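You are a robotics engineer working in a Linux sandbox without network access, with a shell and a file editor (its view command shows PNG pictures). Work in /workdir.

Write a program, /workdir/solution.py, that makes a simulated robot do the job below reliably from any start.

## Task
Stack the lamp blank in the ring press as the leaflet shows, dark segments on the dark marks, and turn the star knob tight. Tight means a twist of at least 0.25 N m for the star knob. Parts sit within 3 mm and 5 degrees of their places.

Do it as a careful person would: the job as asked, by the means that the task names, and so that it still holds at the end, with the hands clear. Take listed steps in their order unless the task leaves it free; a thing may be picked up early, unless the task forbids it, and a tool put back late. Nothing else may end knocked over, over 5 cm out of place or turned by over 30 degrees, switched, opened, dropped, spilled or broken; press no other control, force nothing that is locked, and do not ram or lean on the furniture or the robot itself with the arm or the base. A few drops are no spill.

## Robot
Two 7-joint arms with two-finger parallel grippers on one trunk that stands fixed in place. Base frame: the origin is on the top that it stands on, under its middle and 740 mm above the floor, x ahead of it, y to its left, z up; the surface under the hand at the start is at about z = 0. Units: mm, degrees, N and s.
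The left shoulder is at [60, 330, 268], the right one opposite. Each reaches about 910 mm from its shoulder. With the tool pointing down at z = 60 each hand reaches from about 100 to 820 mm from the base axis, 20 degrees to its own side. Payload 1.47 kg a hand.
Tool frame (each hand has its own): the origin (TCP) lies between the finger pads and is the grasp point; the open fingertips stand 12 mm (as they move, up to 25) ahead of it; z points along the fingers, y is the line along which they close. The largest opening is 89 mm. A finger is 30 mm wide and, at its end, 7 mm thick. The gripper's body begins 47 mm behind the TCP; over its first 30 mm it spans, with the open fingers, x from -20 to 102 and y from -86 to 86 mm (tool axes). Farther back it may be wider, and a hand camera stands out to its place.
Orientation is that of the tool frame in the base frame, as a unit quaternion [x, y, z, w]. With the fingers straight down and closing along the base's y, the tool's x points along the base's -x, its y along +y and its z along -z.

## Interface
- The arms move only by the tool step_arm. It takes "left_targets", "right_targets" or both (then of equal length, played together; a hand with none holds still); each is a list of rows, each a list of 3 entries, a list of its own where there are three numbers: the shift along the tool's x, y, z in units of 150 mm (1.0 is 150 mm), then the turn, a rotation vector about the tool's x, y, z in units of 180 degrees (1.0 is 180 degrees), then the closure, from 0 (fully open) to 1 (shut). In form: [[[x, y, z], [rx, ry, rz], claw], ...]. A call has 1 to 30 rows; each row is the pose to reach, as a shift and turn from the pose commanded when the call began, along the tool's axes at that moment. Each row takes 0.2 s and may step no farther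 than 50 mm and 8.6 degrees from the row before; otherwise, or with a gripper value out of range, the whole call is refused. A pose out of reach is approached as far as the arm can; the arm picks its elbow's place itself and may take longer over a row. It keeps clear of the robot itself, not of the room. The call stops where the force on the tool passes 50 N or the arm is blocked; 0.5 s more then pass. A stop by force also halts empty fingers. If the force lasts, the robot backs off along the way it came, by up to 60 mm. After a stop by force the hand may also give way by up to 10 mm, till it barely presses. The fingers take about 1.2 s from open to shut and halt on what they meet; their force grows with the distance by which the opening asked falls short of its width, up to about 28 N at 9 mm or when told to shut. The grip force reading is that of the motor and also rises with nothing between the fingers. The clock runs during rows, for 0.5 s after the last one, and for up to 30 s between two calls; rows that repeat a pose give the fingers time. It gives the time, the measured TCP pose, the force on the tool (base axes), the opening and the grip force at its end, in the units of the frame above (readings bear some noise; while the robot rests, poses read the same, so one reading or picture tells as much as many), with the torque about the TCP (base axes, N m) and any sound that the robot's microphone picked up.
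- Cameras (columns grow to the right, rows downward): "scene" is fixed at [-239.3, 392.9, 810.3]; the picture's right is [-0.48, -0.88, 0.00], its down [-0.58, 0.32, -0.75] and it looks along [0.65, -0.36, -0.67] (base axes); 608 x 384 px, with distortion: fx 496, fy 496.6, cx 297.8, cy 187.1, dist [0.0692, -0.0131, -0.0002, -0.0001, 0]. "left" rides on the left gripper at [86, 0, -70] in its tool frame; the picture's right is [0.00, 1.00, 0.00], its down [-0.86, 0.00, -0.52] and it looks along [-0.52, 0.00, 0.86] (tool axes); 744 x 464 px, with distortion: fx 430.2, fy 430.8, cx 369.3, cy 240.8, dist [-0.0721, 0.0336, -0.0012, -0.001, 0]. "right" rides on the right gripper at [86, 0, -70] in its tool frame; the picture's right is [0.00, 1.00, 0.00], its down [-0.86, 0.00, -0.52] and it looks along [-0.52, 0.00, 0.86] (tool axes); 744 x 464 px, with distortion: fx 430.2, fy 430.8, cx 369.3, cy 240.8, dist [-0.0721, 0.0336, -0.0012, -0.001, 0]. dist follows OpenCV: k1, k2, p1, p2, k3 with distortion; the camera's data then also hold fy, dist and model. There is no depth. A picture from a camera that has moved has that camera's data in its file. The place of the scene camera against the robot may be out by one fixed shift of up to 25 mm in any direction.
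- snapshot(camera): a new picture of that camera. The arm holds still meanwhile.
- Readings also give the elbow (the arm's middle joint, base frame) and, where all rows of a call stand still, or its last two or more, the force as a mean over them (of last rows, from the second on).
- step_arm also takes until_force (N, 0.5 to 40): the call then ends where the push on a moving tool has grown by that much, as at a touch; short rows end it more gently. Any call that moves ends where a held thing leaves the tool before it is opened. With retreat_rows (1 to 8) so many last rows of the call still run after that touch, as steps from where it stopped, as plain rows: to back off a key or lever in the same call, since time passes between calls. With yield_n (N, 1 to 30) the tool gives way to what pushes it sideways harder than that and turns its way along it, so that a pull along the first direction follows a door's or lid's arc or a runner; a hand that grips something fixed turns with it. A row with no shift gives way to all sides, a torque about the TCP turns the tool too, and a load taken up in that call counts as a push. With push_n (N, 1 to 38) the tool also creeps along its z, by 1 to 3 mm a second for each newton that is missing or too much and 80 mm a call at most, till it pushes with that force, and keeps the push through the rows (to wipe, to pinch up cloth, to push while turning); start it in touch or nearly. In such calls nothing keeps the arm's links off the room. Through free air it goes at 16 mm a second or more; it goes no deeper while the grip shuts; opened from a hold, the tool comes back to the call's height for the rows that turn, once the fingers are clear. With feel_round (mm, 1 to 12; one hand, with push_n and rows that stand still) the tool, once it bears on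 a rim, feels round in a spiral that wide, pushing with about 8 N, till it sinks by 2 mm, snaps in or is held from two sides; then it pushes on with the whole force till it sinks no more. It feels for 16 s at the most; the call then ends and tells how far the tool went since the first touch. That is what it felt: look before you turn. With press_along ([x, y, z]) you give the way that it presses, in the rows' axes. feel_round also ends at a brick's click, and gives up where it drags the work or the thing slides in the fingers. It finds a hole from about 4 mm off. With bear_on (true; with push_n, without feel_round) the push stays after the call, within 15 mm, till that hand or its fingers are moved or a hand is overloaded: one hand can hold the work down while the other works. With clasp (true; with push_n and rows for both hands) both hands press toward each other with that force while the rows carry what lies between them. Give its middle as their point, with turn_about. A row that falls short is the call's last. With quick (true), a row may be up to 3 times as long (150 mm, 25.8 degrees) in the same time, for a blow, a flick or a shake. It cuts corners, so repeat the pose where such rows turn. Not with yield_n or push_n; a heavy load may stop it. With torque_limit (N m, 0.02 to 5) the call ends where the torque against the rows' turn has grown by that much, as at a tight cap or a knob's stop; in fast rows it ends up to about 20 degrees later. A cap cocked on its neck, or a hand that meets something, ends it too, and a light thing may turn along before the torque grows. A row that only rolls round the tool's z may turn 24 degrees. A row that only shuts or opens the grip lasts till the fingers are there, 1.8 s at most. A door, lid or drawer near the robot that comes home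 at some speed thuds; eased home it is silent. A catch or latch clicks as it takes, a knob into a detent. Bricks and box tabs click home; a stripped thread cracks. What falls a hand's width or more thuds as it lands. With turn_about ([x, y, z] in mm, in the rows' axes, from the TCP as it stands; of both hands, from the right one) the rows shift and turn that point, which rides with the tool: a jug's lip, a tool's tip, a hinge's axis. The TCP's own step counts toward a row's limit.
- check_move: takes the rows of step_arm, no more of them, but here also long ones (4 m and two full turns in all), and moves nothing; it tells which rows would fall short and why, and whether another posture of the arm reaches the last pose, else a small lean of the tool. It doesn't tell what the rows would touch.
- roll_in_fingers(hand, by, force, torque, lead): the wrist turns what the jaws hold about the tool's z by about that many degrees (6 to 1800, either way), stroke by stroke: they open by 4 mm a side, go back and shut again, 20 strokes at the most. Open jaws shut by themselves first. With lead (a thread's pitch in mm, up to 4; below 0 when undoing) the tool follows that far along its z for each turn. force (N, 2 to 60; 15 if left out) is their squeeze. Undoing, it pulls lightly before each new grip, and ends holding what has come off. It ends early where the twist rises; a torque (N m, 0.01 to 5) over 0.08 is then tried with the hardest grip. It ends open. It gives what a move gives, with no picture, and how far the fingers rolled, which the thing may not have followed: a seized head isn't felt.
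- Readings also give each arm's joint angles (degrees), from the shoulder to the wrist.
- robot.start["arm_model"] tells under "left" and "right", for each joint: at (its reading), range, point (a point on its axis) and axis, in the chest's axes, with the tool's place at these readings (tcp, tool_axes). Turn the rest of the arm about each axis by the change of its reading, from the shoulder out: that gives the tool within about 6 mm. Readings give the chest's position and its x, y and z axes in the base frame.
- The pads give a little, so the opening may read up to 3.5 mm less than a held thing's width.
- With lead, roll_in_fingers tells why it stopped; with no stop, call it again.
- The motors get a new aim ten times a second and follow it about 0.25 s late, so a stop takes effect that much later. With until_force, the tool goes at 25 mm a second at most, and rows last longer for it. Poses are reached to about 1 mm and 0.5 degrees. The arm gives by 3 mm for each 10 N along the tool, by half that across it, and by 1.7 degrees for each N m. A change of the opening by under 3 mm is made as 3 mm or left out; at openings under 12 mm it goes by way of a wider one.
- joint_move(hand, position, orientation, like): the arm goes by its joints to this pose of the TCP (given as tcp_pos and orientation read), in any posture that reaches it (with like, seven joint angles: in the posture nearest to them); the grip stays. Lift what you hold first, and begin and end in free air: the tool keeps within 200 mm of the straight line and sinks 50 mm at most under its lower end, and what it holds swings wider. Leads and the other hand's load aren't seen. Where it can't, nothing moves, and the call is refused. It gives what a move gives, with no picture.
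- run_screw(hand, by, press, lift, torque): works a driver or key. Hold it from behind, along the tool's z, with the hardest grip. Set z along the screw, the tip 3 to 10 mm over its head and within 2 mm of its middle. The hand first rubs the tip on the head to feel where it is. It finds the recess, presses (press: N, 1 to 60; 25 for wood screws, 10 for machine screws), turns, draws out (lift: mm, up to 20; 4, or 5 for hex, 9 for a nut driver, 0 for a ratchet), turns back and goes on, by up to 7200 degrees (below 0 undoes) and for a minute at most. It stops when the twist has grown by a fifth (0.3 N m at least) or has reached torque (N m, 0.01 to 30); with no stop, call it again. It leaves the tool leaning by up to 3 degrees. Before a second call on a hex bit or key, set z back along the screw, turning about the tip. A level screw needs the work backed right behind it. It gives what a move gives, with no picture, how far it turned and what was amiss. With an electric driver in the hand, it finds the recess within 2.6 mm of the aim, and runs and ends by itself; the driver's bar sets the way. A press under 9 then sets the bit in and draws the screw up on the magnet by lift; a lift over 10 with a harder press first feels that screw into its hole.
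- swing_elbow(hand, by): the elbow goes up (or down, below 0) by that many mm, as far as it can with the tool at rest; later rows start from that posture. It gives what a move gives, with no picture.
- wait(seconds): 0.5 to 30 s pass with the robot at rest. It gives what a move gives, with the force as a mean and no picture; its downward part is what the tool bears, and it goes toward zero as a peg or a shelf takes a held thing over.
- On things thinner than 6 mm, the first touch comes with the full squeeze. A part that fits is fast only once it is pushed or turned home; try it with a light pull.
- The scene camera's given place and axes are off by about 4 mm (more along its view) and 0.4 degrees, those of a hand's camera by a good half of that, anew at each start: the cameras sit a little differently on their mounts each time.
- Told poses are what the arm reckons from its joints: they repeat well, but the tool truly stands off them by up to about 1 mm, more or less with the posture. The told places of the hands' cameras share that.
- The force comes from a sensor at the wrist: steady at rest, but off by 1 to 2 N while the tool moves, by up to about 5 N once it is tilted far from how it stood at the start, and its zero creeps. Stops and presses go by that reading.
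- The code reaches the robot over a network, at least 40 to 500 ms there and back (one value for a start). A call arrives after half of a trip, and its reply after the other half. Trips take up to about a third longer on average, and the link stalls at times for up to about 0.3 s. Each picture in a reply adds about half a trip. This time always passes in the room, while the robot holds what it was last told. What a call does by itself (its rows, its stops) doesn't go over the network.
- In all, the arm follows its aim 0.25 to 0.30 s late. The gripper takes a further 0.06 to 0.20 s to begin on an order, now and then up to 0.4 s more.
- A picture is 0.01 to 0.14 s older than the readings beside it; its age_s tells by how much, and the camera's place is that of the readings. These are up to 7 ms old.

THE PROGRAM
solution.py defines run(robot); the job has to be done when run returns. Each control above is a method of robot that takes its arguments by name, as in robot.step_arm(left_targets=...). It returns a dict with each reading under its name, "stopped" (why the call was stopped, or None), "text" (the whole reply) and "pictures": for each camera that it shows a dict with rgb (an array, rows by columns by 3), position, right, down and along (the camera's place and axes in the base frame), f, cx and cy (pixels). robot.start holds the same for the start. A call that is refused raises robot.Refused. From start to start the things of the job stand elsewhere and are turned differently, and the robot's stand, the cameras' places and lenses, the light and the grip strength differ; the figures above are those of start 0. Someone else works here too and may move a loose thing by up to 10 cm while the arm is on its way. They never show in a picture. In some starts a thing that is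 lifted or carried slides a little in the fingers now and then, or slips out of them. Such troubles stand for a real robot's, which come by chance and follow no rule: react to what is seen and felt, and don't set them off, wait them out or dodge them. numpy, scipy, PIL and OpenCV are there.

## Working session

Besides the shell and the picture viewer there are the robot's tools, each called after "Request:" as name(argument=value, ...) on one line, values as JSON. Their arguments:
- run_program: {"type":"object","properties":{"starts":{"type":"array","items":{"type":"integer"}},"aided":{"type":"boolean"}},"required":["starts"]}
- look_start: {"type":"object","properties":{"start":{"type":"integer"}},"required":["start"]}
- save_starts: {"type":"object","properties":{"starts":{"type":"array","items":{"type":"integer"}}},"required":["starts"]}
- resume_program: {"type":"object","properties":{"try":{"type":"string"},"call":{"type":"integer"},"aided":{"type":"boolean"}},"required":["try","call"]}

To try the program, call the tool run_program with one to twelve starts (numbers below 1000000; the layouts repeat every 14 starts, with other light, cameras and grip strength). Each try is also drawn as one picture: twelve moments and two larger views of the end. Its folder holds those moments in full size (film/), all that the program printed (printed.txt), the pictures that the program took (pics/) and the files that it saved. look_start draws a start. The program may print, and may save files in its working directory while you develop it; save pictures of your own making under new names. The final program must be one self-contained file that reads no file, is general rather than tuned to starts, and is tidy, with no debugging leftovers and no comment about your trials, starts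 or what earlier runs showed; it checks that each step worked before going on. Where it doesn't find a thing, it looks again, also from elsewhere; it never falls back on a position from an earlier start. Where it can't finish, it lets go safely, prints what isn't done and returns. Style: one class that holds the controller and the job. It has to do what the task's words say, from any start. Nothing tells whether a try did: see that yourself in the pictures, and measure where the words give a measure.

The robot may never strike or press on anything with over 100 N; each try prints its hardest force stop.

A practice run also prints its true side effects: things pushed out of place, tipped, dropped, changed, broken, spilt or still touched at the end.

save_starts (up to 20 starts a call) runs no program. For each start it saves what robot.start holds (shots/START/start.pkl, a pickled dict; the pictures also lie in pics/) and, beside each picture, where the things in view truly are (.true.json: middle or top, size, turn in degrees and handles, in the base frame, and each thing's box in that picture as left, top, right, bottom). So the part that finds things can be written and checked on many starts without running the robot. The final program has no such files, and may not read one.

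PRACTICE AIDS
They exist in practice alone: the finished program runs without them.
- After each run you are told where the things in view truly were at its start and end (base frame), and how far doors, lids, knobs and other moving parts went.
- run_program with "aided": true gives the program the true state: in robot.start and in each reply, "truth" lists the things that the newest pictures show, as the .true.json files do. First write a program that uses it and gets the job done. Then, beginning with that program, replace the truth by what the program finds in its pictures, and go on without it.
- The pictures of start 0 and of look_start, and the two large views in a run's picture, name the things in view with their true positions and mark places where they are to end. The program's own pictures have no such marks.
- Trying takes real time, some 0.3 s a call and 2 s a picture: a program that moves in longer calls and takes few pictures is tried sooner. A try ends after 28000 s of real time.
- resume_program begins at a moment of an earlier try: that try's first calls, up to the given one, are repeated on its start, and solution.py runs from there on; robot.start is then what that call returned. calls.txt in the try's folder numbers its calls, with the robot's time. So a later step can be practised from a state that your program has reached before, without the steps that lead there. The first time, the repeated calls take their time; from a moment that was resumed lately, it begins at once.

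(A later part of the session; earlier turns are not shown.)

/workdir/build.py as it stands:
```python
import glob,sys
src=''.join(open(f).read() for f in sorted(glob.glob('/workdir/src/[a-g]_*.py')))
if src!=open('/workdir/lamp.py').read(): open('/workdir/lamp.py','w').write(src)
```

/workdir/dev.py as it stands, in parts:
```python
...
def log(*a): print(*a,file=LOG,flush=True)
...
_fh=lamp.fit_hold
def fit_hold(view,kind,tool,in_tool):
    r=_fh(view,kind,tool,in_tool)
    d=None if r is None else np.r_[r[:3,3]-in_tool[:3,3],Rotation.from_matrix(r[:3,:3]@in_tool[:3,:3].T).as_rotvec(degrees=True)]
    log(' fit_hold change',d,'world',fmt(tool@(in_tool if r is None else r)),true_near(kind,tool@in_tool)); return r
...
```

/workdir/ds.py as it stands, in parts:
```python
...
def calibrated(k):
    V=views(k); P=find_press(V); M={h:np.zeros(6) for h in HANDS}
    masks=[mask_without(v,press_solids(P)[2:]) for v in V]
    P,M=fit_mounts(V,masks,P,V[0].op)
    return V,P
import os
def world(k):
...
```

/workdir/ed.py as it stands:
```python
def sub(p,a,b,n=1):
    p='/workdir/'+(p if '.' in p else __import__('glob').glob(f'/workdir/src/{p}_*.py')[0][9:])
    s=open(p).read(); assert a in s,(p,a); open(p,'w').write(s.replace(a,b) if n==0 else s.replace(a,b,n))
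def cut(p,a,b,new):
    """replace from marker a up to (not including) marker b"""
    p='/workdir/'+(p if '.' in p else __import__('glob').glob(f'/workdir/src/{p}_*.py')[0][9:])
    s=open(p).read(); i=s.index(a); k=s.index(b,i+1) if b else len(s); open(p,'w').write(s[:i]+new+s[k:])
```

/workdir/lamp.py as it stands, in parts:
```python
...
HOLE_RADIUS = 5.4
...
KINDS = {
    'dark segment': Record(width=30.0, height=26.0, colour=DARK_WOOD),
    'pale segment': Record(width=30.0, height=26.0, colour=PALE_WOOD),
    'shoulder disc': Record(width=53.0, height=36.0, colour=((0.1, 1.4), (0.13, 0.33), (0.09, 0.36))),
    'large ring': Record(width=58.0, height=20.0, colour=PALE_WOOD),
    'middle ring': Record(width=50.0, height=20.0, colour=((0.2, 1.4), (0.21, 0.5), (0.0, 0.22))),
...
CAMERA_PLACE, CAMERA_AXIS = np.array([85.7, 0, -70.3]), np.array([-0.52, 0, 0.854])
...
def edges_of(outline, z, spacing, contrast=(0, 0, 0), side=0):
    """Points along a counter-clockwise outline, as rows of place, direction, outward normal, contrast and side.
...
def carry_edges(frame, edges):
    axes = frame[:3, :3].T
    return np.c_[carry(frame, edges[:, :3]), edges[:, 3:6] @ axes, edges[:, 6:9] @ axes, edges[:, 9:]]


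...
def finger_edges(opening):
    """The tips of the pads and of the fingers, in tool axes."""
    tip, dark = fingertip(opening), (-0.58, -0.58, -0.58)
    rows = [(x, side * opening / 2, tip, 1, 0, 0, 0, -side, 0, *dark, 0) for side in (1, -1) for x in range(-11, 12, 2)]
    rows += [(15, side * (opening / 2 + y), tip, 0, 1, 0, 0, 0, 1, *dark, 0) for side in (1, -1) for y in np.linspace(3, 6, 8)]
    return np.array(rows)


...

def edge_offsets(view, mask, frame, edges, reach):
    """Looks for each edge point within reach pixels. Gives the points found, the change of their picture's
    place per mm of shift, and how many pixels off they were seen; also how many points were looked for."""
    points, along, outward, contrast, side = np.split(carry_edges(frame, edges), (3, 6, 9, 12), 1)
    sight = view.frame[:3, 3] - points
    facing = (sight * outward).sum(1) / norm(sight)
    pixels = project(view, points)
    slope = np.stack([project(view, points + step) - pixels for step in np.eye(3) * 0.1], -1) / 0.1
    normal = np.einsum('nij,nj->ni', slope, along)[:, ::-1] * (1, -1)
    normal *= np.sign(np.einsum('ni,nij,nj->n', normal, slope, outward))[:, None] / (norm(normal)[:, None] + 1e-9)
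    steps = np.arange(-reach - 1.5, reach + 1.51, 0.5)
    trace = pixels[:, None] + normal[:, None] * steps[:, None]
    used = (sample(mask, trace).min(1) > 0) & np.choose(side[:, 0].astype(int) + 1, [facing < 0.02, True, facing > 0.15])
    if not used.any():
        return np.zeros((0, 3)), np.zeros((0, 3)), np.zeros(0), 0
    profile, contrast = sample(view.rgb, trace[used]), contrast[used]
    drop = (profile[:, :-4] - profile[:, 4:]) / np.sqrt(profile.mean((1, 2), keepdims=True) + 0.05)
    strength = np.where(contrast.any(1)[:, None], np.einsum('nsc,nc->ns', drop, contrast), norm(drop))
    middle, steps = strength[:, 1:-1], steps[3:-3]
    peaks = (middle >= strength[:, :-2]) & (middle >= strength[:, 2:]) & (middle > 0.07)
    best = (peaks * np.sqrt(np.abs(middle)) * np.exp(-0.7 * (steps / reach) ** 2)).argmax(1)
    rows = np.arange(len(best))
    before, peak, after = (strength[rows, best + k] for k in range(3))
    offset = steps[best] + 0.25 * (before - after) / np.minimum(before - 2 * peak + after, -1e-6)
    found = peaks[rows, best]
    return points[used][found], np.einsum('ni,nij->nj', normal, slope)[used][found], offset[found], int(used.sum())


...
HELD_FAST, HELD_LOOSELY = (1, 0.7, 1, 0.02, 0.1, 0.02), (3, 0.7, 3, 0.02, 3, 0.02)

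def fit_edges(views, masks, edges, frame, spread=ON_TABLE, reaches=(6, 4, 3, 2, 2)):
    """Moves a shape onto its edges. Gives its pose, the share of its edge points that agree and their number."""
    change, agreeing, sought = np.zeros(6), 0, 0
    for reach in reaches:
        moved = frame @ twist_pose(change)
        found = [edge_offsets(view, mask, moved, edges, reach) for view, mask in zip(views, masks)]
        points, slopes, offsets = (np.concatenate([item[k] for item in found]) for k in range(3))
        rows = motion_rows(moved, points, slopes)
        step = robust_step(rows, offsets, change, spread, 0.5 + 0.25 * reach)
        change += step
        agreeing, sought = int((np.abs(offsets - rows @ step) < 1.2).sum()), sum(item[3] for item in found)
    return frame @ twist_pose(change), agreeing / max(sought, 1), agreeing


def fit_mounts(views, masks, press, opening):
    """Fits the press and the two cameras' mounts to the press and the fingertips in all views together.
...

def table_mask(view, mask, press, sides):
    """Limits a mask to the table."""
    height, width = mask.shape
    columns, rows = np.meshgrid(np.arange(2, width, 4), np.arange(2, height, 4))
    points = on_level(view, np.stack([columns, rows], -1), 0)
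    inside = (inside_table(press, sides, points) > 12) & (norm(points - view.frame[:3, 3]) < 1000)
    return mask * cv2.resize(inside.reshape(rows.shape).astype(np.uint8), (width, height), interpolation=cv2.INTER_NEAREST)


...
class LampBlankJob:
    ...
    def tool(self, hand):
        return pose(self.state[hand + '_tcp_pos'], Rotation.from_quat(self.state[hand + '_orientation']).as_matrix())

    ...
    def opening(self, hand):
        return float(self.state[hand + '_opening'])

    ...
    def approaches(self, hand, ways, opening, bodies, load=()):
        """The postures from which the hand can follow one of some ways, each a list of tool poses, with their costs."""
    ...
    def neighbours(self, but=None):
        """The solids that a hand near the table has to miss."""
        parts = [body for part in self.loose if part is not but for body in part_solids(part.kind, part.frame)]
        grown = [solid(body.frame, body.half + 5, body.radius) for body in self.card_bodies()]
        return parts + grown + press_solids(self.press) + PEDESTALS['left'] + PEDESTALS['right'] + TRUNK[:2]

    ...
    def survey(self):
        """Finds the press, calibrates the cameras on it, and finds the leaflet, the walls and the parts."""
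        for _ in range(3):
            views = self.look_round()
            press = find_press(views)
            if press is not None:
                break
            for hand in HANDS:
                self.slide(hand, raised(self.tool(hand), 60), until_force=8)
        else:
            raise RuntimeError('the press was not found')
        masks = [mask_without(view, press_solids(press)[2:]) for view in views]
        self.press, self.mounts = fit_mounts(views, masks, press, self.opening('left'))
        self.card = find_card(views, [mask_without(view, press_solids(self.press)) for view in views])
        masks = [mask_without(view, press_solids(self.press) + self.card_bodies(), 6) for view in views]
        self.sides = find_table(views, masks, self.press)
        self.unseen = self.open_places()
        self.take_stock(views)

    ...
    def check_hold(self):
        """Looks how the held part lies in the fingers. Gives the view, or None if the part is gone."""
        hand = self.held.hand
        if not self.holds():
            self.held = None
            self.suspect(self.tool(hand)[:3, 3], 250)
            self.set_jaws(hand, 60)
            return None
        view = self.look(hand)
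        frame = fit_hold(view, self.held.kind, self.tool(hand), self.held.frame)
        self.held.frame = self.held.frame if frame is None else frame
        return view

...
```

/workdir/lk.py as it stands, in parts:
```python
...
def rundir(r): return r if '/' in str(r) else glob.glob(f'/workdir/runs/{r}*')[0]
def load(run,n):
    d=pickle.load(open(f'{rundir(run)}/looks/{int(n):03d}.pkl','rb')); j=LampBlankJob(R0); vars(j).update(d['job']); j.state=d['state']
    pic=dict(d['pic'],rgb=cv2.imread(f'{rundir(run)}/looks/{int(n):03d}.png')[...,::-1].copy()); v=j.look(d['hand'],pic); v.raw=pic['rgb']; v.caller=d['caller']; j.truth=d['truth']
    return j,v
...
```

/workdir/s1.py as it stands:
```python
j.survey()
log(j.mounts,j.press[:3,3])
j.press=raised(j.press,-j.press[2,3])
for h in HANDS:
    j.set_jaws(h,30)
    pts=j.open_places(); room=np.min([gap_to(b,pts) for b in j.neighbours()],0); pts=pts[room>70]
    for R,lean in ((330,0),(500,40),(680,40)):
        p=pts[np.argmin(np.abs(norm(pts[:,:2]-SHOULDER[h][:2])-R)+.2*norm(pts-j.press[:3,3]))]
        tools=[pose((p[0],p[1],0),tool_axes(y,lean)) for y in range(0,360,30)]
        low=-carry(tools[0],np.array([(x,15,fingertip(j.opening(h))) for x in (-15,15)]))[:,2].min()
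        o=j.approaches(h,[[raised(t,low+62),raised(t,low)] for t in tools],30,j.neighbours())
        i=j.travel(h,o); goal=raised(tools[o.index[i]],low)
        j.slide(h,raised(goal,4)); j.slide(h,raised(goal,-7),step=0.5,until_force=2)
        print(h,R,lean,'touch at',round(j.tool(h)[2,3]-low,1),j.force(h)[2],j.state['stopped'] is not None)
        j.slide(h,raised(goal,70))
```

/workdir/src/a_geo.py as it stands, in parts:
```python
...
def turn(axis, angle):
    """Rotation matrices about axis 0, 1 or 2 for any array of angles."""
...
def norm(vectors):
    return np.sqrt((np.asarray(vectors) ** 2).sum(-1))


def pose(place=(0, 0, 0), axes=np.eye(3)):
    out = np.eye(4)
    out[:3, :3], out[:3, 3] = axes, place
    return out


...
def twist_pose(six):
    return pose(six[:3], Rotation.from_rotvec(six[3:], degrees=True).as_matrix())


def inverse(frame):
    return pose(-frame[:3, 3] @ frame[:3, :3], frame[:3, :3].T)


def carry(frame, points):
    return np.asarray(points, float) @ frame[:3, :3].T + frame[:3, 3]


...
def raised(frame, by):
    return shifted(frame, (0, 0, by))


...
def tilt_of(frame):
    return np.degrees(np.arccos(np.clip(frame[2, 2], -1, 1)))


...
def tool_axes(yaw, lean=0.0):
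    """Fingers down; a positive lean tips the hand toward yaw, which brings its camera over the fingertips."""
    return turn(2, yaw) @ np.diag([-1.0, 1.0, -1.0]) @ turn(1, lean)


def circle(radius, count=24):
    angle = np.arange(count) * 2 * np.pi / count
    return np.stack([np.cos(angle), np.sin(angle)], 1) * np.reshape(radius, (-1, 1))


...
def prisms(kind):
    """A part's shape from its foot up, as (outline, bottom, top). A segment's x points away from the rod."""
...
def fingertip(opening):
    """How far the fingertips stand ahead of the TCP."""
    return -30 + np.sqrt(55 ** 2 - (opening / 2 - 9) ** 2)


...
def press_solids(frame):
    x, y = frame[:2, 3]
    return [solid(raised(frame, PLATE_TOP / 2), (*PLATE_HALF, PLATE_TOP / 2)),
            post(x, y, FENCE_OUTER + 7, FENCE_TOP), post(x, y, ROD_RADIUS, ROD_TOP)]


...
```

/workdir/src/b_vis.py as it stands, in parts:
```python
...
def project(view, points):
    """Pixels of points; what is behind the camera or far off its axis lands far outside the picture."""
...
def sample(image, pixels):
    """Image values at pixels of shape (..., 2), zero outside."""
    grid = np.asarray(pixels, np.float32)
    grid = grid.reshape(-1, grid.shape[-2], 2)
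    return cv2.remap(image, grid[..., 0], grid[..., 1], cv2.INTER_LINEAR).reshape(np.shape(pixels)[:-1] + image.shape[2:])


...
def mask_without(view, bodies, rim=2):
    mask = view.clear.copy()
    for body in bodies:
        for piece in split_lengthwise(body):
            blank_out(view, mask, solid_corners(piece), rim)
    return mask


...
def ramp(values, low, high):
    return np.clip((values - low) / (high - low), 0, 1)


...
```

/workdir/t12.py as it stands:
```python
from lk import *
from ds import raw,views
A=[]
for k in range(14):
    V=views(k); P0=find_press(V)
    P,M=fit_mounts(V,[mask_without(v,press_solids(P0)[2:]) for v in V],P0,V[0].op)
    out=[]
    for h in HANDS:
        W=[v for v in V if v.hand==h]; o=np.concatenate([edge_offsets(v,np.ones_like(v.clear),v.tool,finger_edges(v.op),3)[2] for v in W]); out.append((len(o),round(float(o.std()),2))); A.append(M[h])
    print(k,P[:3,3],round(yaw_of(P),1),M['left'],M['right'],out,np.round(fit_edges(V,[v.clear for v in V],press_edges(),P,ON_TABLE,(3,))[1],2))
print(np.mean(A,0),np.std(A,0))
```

```bash
cd /workdir && grep "^{" runs/013*/log.txt; python3 - <<'E'
import pickle
for s in range(0,28,3):
    st=pickle.load(open(f'shots/{s}/start.pkl','rb')); print(s,st['chest position'],st['chest axes'])
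E
```

```text
{'left': array([ 0.6,  0.7,  0.7, -0.2,  0.2, -0.1]), 'right': array([-1.3,  1.3,  0.5, -0.1, -0. , -0. ])} [441.3 -54.9  -2.5]
0 [-0.2, -0.1, 268.0] [[1.0, -0.0004, 0.0], [0.0004, 1.0, 0.0], [0.0, 0.0, 1.0]]
3 [-0.0, -0.0, 268.1] [[1.0, -0.0004, 0.0], [0.0004, 1.0, 0.0], [0.0, 0.0, 1.0]]
6 [-0.1, 0.2, 268.0] [[1.0, -0.0002, 0.0], [0.0002, 1.0, 0.0], [0.0, 0.0, 1.0]]
9 [-0.0, -0.0, 267.9] [[1.0, -0.0004, 0.0], [0.0004, 1.0, 0.0], [0.0, 0.0, 1.0]]
12 [0.1, 0.2, 268.0] [[1.0, 0.0, 0.0], [0.0, 1.0, 0.0], [0.0, 0.0, 1.0]]
15 [0.0, 0.1, 268.0] [[1.0, 0.0, 0.0], [0.0, 1.0, 0.0], [0.0, 0.0, 1.0]]
18 [0.0, 0.1, 268.1] [[1.0, -0.0004, 0.0], [0.0004, 1.0, 0.0], [0.0, 0.0, 1.0]]
21 [-0.1, 0.0, 267.8] [[1.0, 0.0, 0.0], [0.0, 1.0, 0.0], [0.0, 0.0, 1.0]]
24 [0.2, -0.1, 268.1] [[1.0, -0.0004, 0.0], [0.0004, 1.0, 0.0], [0.0, 0.0, 1.0]]
27 [0.2, -0.0, 268.0] [[1.0, -0.0004, 0.0], [0.0004, 1.0, 0.0], [0.0, 0.0, 1.0]]
```

```bash
cd /workdir && python3 - <<'E'
s=open('s1.py').read()
a=s.index("        p=pts[np.argmin"); b=s.index("        i=j.travel")
s=s[:a]+'''        for p in pts[np.argsort(np.abs(norm(pts[:,:2]-SHOULDER[h][:2])-R)+.2*norm(pts-j.press[:3,3]))]:
            tools=[pose((p[0],p[1],0),tool_axes(y,lean)) for y in range(0,360,30)]
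            low=-carry(tools[0],np.array([(x,15,fingertip(j.opening(h))) for x in (-15,15)]))[:,2].min()
            o=j.approaches(h,[[raised(t,low+62),raised(t,low)] for t in tools],30,j.neighbours())
            if o: break
            log('no',h,p)
'''+s[b:]
open('s1.py','w').write(s)
E
```

```text
(no output)
```

Request:
run_program(starts=[12], aided=true)

```text
start 12: the program ran to its end; ended at 52 s after 26 calls; force stops 0; side effects: none; picture: runs/014_start12/film.png
truly, at the start (base frame, mm): dark segment middle [406.0, -228.0, 13.0], turned 120.0 degrees; pale segment middle [606.0, -12.0, 13.0], turned -95.0 degrees; dark segment middle [158.0, -143.0, 13.0], turned 60.0 degrees; pale segment middle [486.0, 147.0, 13.0], turned 44.0 degrees; dark segment middle [260.0, -81.0, 13.0], turned 113.0 degrees; pale segment middle [594.0, 85.0, 13.0], turned -46.0 degrees; dark segment middle [75.0, -100.0, 13.0], turned 179.0 degrees; pale segment middle [802.0, -96.0, 13.0], turned 170.0 degrees; shoulder disc middle [205.0, 119.0, 18.0], turned 17.0 degrees; large neck ring middle [681.0, 28.0, 10.0], turned 106.0 degrees; middle neck ring middle [385.0, 149.0, 10.0], turned -69.0 degrees; small neck ring middle [637.0, -122.0, 10.0], turned -164.0 degrees; thick washer middle [589.0, 172.0, 5.0], turned -96.0 degrees; star knob middle [249.0, -227.0, 15.0], turned -160.0 degrees; leaflet middle [566.0, 322.0, 133.0], turned 5.0 degrees
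truly, at the end (base frame, mm): dark segment middle [406.0, -228.0, 13.0], turned 120.0 degrees; pale segment middle [606.0, -12.0, 13.0], turned -95.0 degrees; dark segment middle [158.0, -143.0, 13.0], turned 60.0 degrees; pale segment middle [486.0, 147.0, 13.0], turned 44.0 degrees; dark segment middle [260.0, -81.0, 13.0], turned 113.0 degrees; pale segment middle [594.0, 85.0, 13.0], turned -46.0 degrees; dark segment middle [75.0, -100.0, 13.0], turned 179.0 degrees; pale segment middle [802.0, -96.0, 13.0], turned 170.0 degrees; shoulder disc middle [205.0, 119.0, 18.0], turned 17.0 degrees; large neck ring middle [681.0, 28.0, 10.0], turned 106.0 degrees; middle neck ring middle [385.0, 149.0, 10.0], turned -69.0 degrees; small neck ring middle [637.0, -122.0, 10.0], turned -164.0 degrees; thick washer middle [589.0, 172.0, 5.0], turned -96.0 degrees; star knob middle [249.0, -227.0, 15.0], turned -160.0 degrees
left 330 0 touch at 0.1 1.5 True
                     ~~~~^^^^^^^^^^^^^^^^^^^^^^^^^^^^^^^^^^^^^^^^^^^^^^^^^^^^^^^^^^^^^
  File "<string>", line 14, in <module>
TypeError: only integer scalar arrays can be converted to a scalar index

stack 0 calls 26
```

```bash
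cd /workdir && grep "^no\|until" runs/014*/log.txt | cut -c1-130
```

```text
no left [-159.2   93.8   10. ]
no left [-159.1   63.8   10. ]
no left [-189.2  123.7   10. ]
no left [-189.2   93.7   10. ]
  #25 t51 step_ l 22 {'until_force': 2} p[-129.9   92.9   24.8] F[ 0.  -0.5  1.5] M[ 2. -1.  0.] op29.6 g0.1 STOP stopped in row 1
```

```bash
cd /workdir && sed -n '/#15/,$p' runs/014*/log.txt | cut -c1-130 | head -40; python3 - <<'E'
from ed import *
sub('c',"(x, side * opening / 2, tip, 1","(x, side * opening / 2, tip - 2.6, 1")
sub('c',"(opening / 2 + y), tip, 0","(opening / 2 + y), tip - 1.5, 0")
E
python3 t12.py | tail -4; python3 t13.py
```

```text
  #15 t25 step_ l 1  p[373.4 116.2 347.6] F[0. 0. 0.] M[0. 0. 0.] op29.9 g0.1  
no left [-159.2   93.8   10. ]
no left [-159.1   63.8   10. ]
no left [-189.2  123.7   10. ]
no left [-189.2   93.7   10. ]
  #16 t27 joint r  dq2 p[ 389.  -237.4  423.3] F[ 0.5 -0.3  0.4] M[4. 6. 0.] op88.7 g0.2  
  #17 t28 joint r  dq2 p[ 379.8 -330.1  444.6] F[ 0.6 -0.4  0.3] M[6. 7. 0.] op88.7 g0.1  
  #18 t37 joint l  dq10 p[251.5 168.2 166.1] F[-0.2 -0.3  0. ] M[ 3. -1. -4.] op29.9 g0.1  
  #19 t39 joint l  dq1 p[102.2 212.5 165.8] F[-0.1 -0.4 -0.2] M[ 2.  3. -7.] op29.9 g0.0  
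  #20 t41 joint l  dq0 p[ 24.  221.  139.3] F[ 0.1 -0.4  0. ] M[ 1.  1. -2.] op29.9 g0.0  
  #21 t42 joint l  dq1 p[-28.  194.1 137.3] F[-0.1 -0.2 -0.3] M[ 5.  0. -2.] op29.9 g0.1  
  #22 t45 joint l  dq5 p[-30.9 265.5 135.4] F[ 0.1 -0.1 -0.1] M[2. 1. 1.] op29.9 g0.1  
  #23 t47 joint l  dq5 p[-129.2   94.    86.5] F[ 0.  -0.1  0. ] M[2. 0. 0.] op29.9 g0.2  
  #24 t48 step_ l 3  p[-128.6   93.4   28.3] F[-0.1  0.   0.2] M[-1.  0.  1.] op29.9 g0.0  
  #25 t51 step_ l 22 {'until_force': 2} p[-129.9   92.9   24.8] F[ 0.  -0.5  1.5] M[ 2. -1.  0.] op29.6 g0.1 STOP stopped in row 1
  #26 t52 step_ l 3  p[-128.5   94.8   95. ] F[-0.1 -0.1 -0.3] M[ 2. -2. -1.] op29.9 g0.0  
Traceback (most recent call last):
  File "/workdir/dev.py", line 100, in run
    if CONF.get('script'): exec(open(CONF['script']).read(),{**globals(),'j':j,'robot':spy})
                           ~~~~^^^^^^^^^^^^^^^^^^^^^^^^^^^^^^^^^^^^^^^^^^^^^^^^^^^^^^^^^^^^^
  File "<string>", line 14, in <module>
TypeError: only integer scalar arrays can be converted to a scalar index

END stack 0 real 57s
11 [459.89  55.67  -3.25] -0.4 [-2.35  0.15 -0.26  0.11 -0.03  0.23] [-0.81 -0.19 -5.69 -0.04 -0.08  0.33] [(160, 0.51), (160, 0.56)] 0.98
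12 [440.76 -55.25   0.44] -0.2 [-0.16 -0.33 -0.46 -0.06 -0.04  0.25] [-2.07  0.65 -3.16 -0.41 -0.03  0.16] [(160, 0.6), (154, 0.64)] 0.97
13 [459.6   56.29  -2.59] -0.2 [ 3.25 -2.05  0.5  -0.03  0.11 -0.26] [-0.19 -2.69 -2.79 -0.13  0.22 -0.25] [(159, 0.58), (156, 0.73)] 0.98
[-0.04 -0.25 -2.38 -0.08  0.06  0.01] [1.52 1.46 2.46 0.12 0.16 0.15]
[294.93 209.96  -0.54] {'left': array([-1.79,  0.37, -0.84,  0.09,  0.01,  0.12]), 'right': array([ 0.5 , -1.29, -2.13, -0.06, -0.12, -0.06])}
[441.34 -55.     0.35] {'left': array([ 0.55,  1.11, -2.11, -0.31,  0.24, -0.16]), 'right': array([-1.29,  1.67, -2.35, -0.26, -0.01, -0.  ])}
dark segment 10 [ -0.75 213.71   0.95] [1.47 9.79 0.03]
edge fout 16 [ 0.09 33.88] [0.07 9.77]
edge hub 14 [ 0.1  15.86] [0.1  7.56]
edge marks 6 [-0.06 18.  ] [0.17 7.35]
edge plate 16 [-0.05 42.06] [0.06 2.84]
fingers op30 34 [-0.81  0.25  1.35] [2.2  0.69 2.97]
fingers op48 17 [ 0.08  0.05 -0.02] [0.15 0.16 0.16]
fingers op52 2 [ 0.53  0.47 -0.34] [1.18 0.47 1.54]
fingers op71 1 [ 0.23  0.14 -0.31] [0. 0. 0.]
large ring 1 [ -0.49 228.19   1.  ] [0. 0. 0.]
middle ring 1 [ -0.61 227.24   1.  ] [0. 0. 0.]
pale segment 9 [ -0.96 213.01   1.  ] [0.52 4.82 0.01]
press 16 [-0.57 -0.14  0.13  1.   97.5 ] [ 1.08  0.55  0.47  0.01 24.8 ]
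small ring 2 [ -1.21 242.78   0.99] [ 0.74 11.1   0.01]
star knob 3 [ -4.01 247.65   0.8 ] [1.52 6.69 0.06]
washer 2 [  0.07 241.9    1.  ] [ 1.32 13.6   0.  ]
```

```bash
cd /workdir
python3 - <<'E'
from ed import *
cut('d','def fit_hold','def table_mask','''def ridge_images(view):
    """For eight directions in a view, where the colour steps sharply across that direction, even in shadow."""
    logs, ridges = np.log(view.rgb + 0.05), []
    slope_x, slope_y = cv2.Sobel(logs, -1, 1, 0) / 8, cv2.Sobel(logs, -1, 0, 1) / 8
    across, down = np.meshgrid(np.arange(-6, 7), np.arange(-6, 7))
    for x, y in circle(1, 16)[:8]:
        line = np.exp(-((across * x + down * y) / 0.7) ** 2 - ((across * y - down * x) / 4) ** 2)
        step = norm(cv2.filter2D(float(x) * slope_x + float(y) * slope_y, -1, line / line.sum()))
        ridges.append(ramp(step / (cv2.GaussianBlur(step, (0, 0), 2.5) + 0.006), 0.7, 1.35))
    return np.array(ridges)


def ridge_scores(view, ridges, edges, frames):
    """For each of some poses of a shape, how much of its edges lies on ridges that run the same way."""
    pixels = project(view, np.einsum('fij,nj->fni', frames[:, :3, :3], edges[:, :3]) + frames[:, None, :3, 3])
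    middle = frames[len(frames) // 2]
    along = project(view, carry(middle, edges[:, :3] + edges[:, 3:6])) - project(view, carry(middle, edges[:, :3]))
    direction = np.round(np.arctan2(-along[:, 0], along[:, 1]) / (np.pi / 8)).astype(int) % 8
    return sum(sample(ridges[k], pixels[:, direction == k]).sum(1) for k in set(direction)) / len(edges)


def fit_hold(view, kind, in_tool):
    """A held part's pose in tool axes, or None; between the pads it can only have slid and swivelled."""
    outline, _, top = prisms(kind)[-1]
    edges = [edges_of(outline, top, 2.5)]
    if 'segment' not in kind:
        edges += [edges_of(circle(7, 16), top, 3)] if kind == 'star knob' else [
            edges_of(circle(HOLE_RADIUS, 16), z, 3) for z in (0, top)]
    centre = carry(in_tool, (0, 0, top / 2))
    sight = centre - CAMERA_PLACE
    pivot = pose(centre, turn(1, np.degrees(np.arctan2(sight[0], sight[2]))))
    edges, ridges = carry_edges(inverse(pivot) @ in_tool, np.vstack(edges)), ridge_images(view)
    changes = np.stack(np.meshgrid(np.arange(-12, 12.1, 0.4), np.arange(-8, 18.1, 1), np.arange(-24, 24.1, 3)), -1).reshape(-1, 3)
    frames = np.tile(np.eye(4), (len(changes), 1, 1))
    frames[:, :3, :3], frames[:, 0, 3], frames[:, 2, 3] = turn(1, changes[:, 2]), changes[:, 0], changes[:, 1]
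    frames = view.tool @ pivot @ frames
    wide = [cv2.dilate(ridge, np.ones((3, 3), np.uint8)) for ridge in ridges]
    scores = ridge_scores(view, wide, edges, frames) - 0.03 * norm(changes / (3, 6, 8))
    fits = []
    for spread in [HELD_FAST] + [HELD_LOOSELY] * 5:
        index = np.argmin(norm(changes)) if spread is HELD_FAST else np.argmax(scores)
        frame = fit_edges([view], [np.ones_like(view.clear)], edges, frames[index], spread, (4, 3, 2, 2), faint=True)[0]
        change = inverse(view.tool @ pivot) @ frame
        doubt = 0.03 * norm([change[0, 3] / 3, change[2, 3] / 6, tilt_of(change) / 8]) + 0.05 * (spread is HELD_LOOSELY)
        fits.append((ridge_scores(view, ridges, edges, frame[None])[0] - doubt, pivot @ change @ inverse(pivot) @ in_tool))
        if spread is HELD_LOOSELY:
            scores[norm((changes - changes[index]) / (1, 2.5, 7)) < 1] = -1
    fit_hold.fits = fits
    score, frame = max(fits, key=lambda fit: fit[0])
    return frame if score > 0.3 else None


''')
sub('c',"def edge_offsets(view, mask, frame, edges, reach):","def edge_offsets(view, mask, frame, edges, reach, faint=False):")
sub('c',"(middle > 0.07)","(middle > (0.02 if faint else 0.07))")
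sub('c',"reaches=(6, 4, 3, 2, 2)):","reaches=(6, 4, 3, 2, 2), faint=False):")
sub('c',"edge_offsets(view, mask, moved, edges, reach) for","edge_offsets(view, mask, moved, edges, reach, faint) for")
sub('g',"fit_hold(view, self.held.kind, self.tool(hand), self.held.frame)","fit_hold(view, self.held.kind, self.held.frame)")
sub('g',"""        self.press, self.mounts = fit_mounts(views, masks, press, self.opening('left'))
""","""        press, self.mounts = fit_mounts(views, masks, press, self.opening('left'))
        self.press = raised(press, -press[2, 3])
""")
sub('dev.py',"def fit_hold(view,kind,tool,in_tool):\n    r=_fh(view,kind,tool,in_tool)","def fit_hold(view,kind,in_tool):\n    r=_fh(view,kind,in_tool); tool=view.tool")
sub('ds.py',"    return V,P\n","    return V,raised(P,-P[2,3])\n")
sub('d',"    fit_hold.fits = fits\n","    FITS[:] = fits\n")
sub('d',"def ridge_images","FITS = []\n\n\ndef ridge_images")
E
cat > t15.py <<'E'
from lk import *
import time,lamp
for run in sys.argv[1:]:
    N=sorted(int(os.path.basename(f)[:3]) for f in glob.glob(f'{rundir(run)}/looks/*.pkl'))
    V=[load(run,n)[1] for n in N[:8]]; j,_=load(run,N[9])
    for v in V: v.rgb=v.rgb/j.grey[v.hand]
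    P,M=fit_mounts(V,[mask_without(v,press_solids(j.press)[2:]) for v in V],j.press,88.9)
    for n in N[8:]:
        j,v=load(run,n); v.frame=v.told@twist_pose(M[v.hand])
        if v.caller!='check_hold': first=True; continue
        if first: H=j.held.frame
        t=time.time(); r=fit_hold(v,j.held.kind,H); t=time.time()-t; first=False
        T=min(j.truth,key=lambda t:norm(np.array(t['centre'])-v.tool[:3,3])); W=v.tool@r
        d=np.r_[r[:3,3]-H[:3,3],Rotation.from_matrix(r[:3,:3]@H[:3,:3].T).as_rotvec(degrees=True)[1]]
        print(n,j.held.kind[:4],d.round(1),'err',(carry(W,(0,0,KINDS[j.held.kind].height/2))-T['centre']).round(1),'tilt',round(tilt_of(W),1),T['tilt'],np.array([f[0] for f in lamp.FITS]),f'{t:.1f}s'); H=r
E
python3 t15.py 010_start6 010_start12
```

```text
23 dark [-0.6  0.1  0.2 -0. ] err [ 0.3 -1.  -0.7] tilt 0.0 0 [0.86 0.85 0.83 0.83 0.78 0.79] 0.8s
28 dark [-2.2  0.1 -0.5 -3.9] err [ 2.  -0.1 -1.3] tilt 4.1 0 [0.7  0.7  0.71 0.67 0.65 0.68] 0.6s
43 dark [ 0.4 -0.2  0.8 -0. ] err [ 0.7  0.6 -0.9] tilt 0.1 0 [0.84 0.79 0.79 0.79 0.79 0.8 ] 0.6s
49 dark [-0.1  0.1 -0.4 -0. ] err [ 0.3  0.6 -0.2] tilt 0.7 1 [0.77 0.72 0.72 0.7  0.72 0.72] 0.8s
66 dark [-3.   0.1 -0.3 -2.9] err [ 1.9  0.1 -1.2] tilt 2.9 0 [0.73 0.77 0.79 0.75 0.65 0.75] 0.6s
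72 dark [-1.3 -0.1  0.8  0. ] err [ 0.  -2.6 -2.8] tilt 2.7 0 [0.87 0.86 0.78 0.79 0.85 0.86] 0.6s
89 dark [-1.3  0.2  0.   0. ] err [ 1.4  0.6 -1.1] tilt 0.0 0 [0.84 0.79 0.77 0.78 0.79 0.53] 0.7s
99 dark [-2.4 -0.   2.2 -4.4] err [-2.4 -1.4 -2.5] tilt 4.9 2 [0.42 0.76 0.77 0.75 0.77 0.77] 0.6s
117 dark [-0.2  0.4 -1.  -0. ] err [-0.2 -0.2  0.4] tilt 0.1 0 [0.74 0.69 0.69 0.67 0.67 0.69] 0.6s
123 dark [-3.4 -0.5  0.7 -5.1] err [ 1.2 -0.5 -2.8] tilt 5.1 0 [0.71 0.73 0.71 0.72 0.61 0.68] 0.6s
137 pale [-0.2  0.1  1.4 -0. ] err [ 0.6  0.1 -1.2] tilt 0.0 0 [0.88 0.84 0.83 0.84 0.82 0.79] 0.7s
144 pale [-0.  -0.3  0.1 -0. ] err [ 1.1 -0.6 -1. ] tilt 0.2 0 [0.82 0.78 0.73 0.77 0.63 0.67] 0.6s
162 pale [ 0.5 -0.3  1.2 -0. ] err [ 0.2 -0.  -0.6] tilt 0.1 0 [0.79 0.77 0.76 0.76 0.77 0.76] 0.6s
166 pale [-0.2  0.3 -0.  -0. ] err [ 0.7  0.3 -1. ] tilt 0.2 0 [0.73 0.69 0.69 0.68 0.67 0.65] 0.6s
183 pale [-0.6  0.2  0.8 -0. ] err [-0.6 -1.  -0.8] tilt 0.1 0 [0.76 0.73 0.72 0.73 0.75 0.7 ] 0.7s
186 pale [-0.1 -0.  -0.1 -0. ] err [ 0.3 -0.4 -0.9] tilt 0.4 0 [0.73 0.7  0.7  0.7  0.7  0.7 ] 0.6s
212 pale [-1.8 -0.1  2.5 -1.1] err [-0.5  0.7 -3. ] tilt 1.1 0 [0.78 0.79 0.78 0.78 0.79 0.74] 0.6s
220 pale [-5.   0.2  1.2 -4.2] err [-0.2 -1.  -0. ] tilt 5.4 4 [0.46 0.71 0.71 0.7  0.71 0.68] 0.7s
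26 dark [-0.3 -0.1  0.3 -0. ] err [ 0.3  0.4 -0.2] tilt 0.1 0 [0.75 0.73 0.7  0.74 0.75 0.75] 0.6s
29 dark [-0. -0. -0. -0.] err [-0.5  0.2 -0.1] tilt 0.1 0 [0.78 0.7  0.72 0.7  0.7  0.73] 0.6s
44 dark [-0.9 -0.1  0.4  0. ] err [ 0.9 -0.1 -0.6] tilt 0.2 0 [0.79 0.77 0.73 0.72 0.74 0.74] 0.7s
47 dark [-0.5 -0.2 -0.  -0. ] err [-0.3 -0.3 -1. ] tilt 0.3 0 [0.88 0.86 0.86 0.83 0.83 0.82] 0.6s
64 dark [-1.2  0.   0.4  0. ] err [-0.   0.8 -0.9] tilt 0.0 0 [0.89 0.85 0.85 0.85 0.82 0.75] 0.6s
68 dark [-0.   0.2  0.1  0. ] err [ 1.1 -0.  -2.1] tilt 0.2 0 [0.79 0.7  0.76 0.65 0.73 0.76] 0.6s
88 dark [-0.4  0.1  1.  -2.8] err [ 1.2 -0.2 -1.1] tilt 2.8 0 [0.58 0.79 0.8  0.78 0.8  0.74] 0.7s
92 dark [-1.4 -0.   0.4 -2. ] err [-0.5  0.4 -2.5] tilt 4.7 0 [0.74 0.73 0.73 0.74 0.69 0.73] 0.6s
108 pale [-1.4  0.2 -0.3 -0. ] err [ 0.  -0.4 -0.8] tilt 0.2 0 [0.89 0.87 0.86 0.85 0.79 0.85] 0.6s
112 pale [-1.4  0.  -0.4 -3.6] err [ 0.2  0.7 -1.5] tilt 3.7 0 [0.84 0.84 0.82 0.84 0.77 0.77] 0.6s
127 pale [ 0.1 -0.2  1.1 -0. ] err [ 0.4  0.2 -1.1] tilt 0.1 0 [0.88 0.86 0.86 0.84 0.85 0.85] 0.6s
132 pale [-0.3  0.2  0.1 -0. ] err [-0.2 -0.3 -1.7] tilt 0.2 0 [0.86 0.84 0.84 0.83 0.84 0.82] 0.6s
149 pale [-0.8 -0.2  1.3  0. ] err [-0.4 -0.2 -0.9] tilt 0.0 0 [0.81 0.74 0.77 0.7  0.71 0.67] 0.6s
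155 pale [ 0.2  0.3 -0.4 -0. ] err [-0.2 -1.1 -0.7] tilt 0.3 0 [0.69 0.65 0.69 0.67 0.66 0.66] 0.7s
176 pale [-0.4  0.1 -0.1 -0. ] err [ 0.3  0.5 -0. ] tilt 0.1 0 [0.84 0.8  0.75 0.79 0.79 0.7 ] 0.6s
181 pale [-0.2 -0.1  0.4 -0. ] err [ 0.5  0.3 -0.9] tilt 0.1 0 [0.82 0.77 0.78 0.76 0.75 0.69] 0.6s
197 shou [-1.2  0.1  1.  -0. ] err [ 1.3  1.1 -1.6] tilt 0.0 0 [0.77 0.75 0.75 0.76 0.55 0.75] 0.7s
201 shou [-0.3 -0.   0.1 -0. ] err [ 1.4 -0.7 -1.7] tilt 0.2 0 [0.82 0.78 0.63 0.78 0.78 0.77] 0.8s
```

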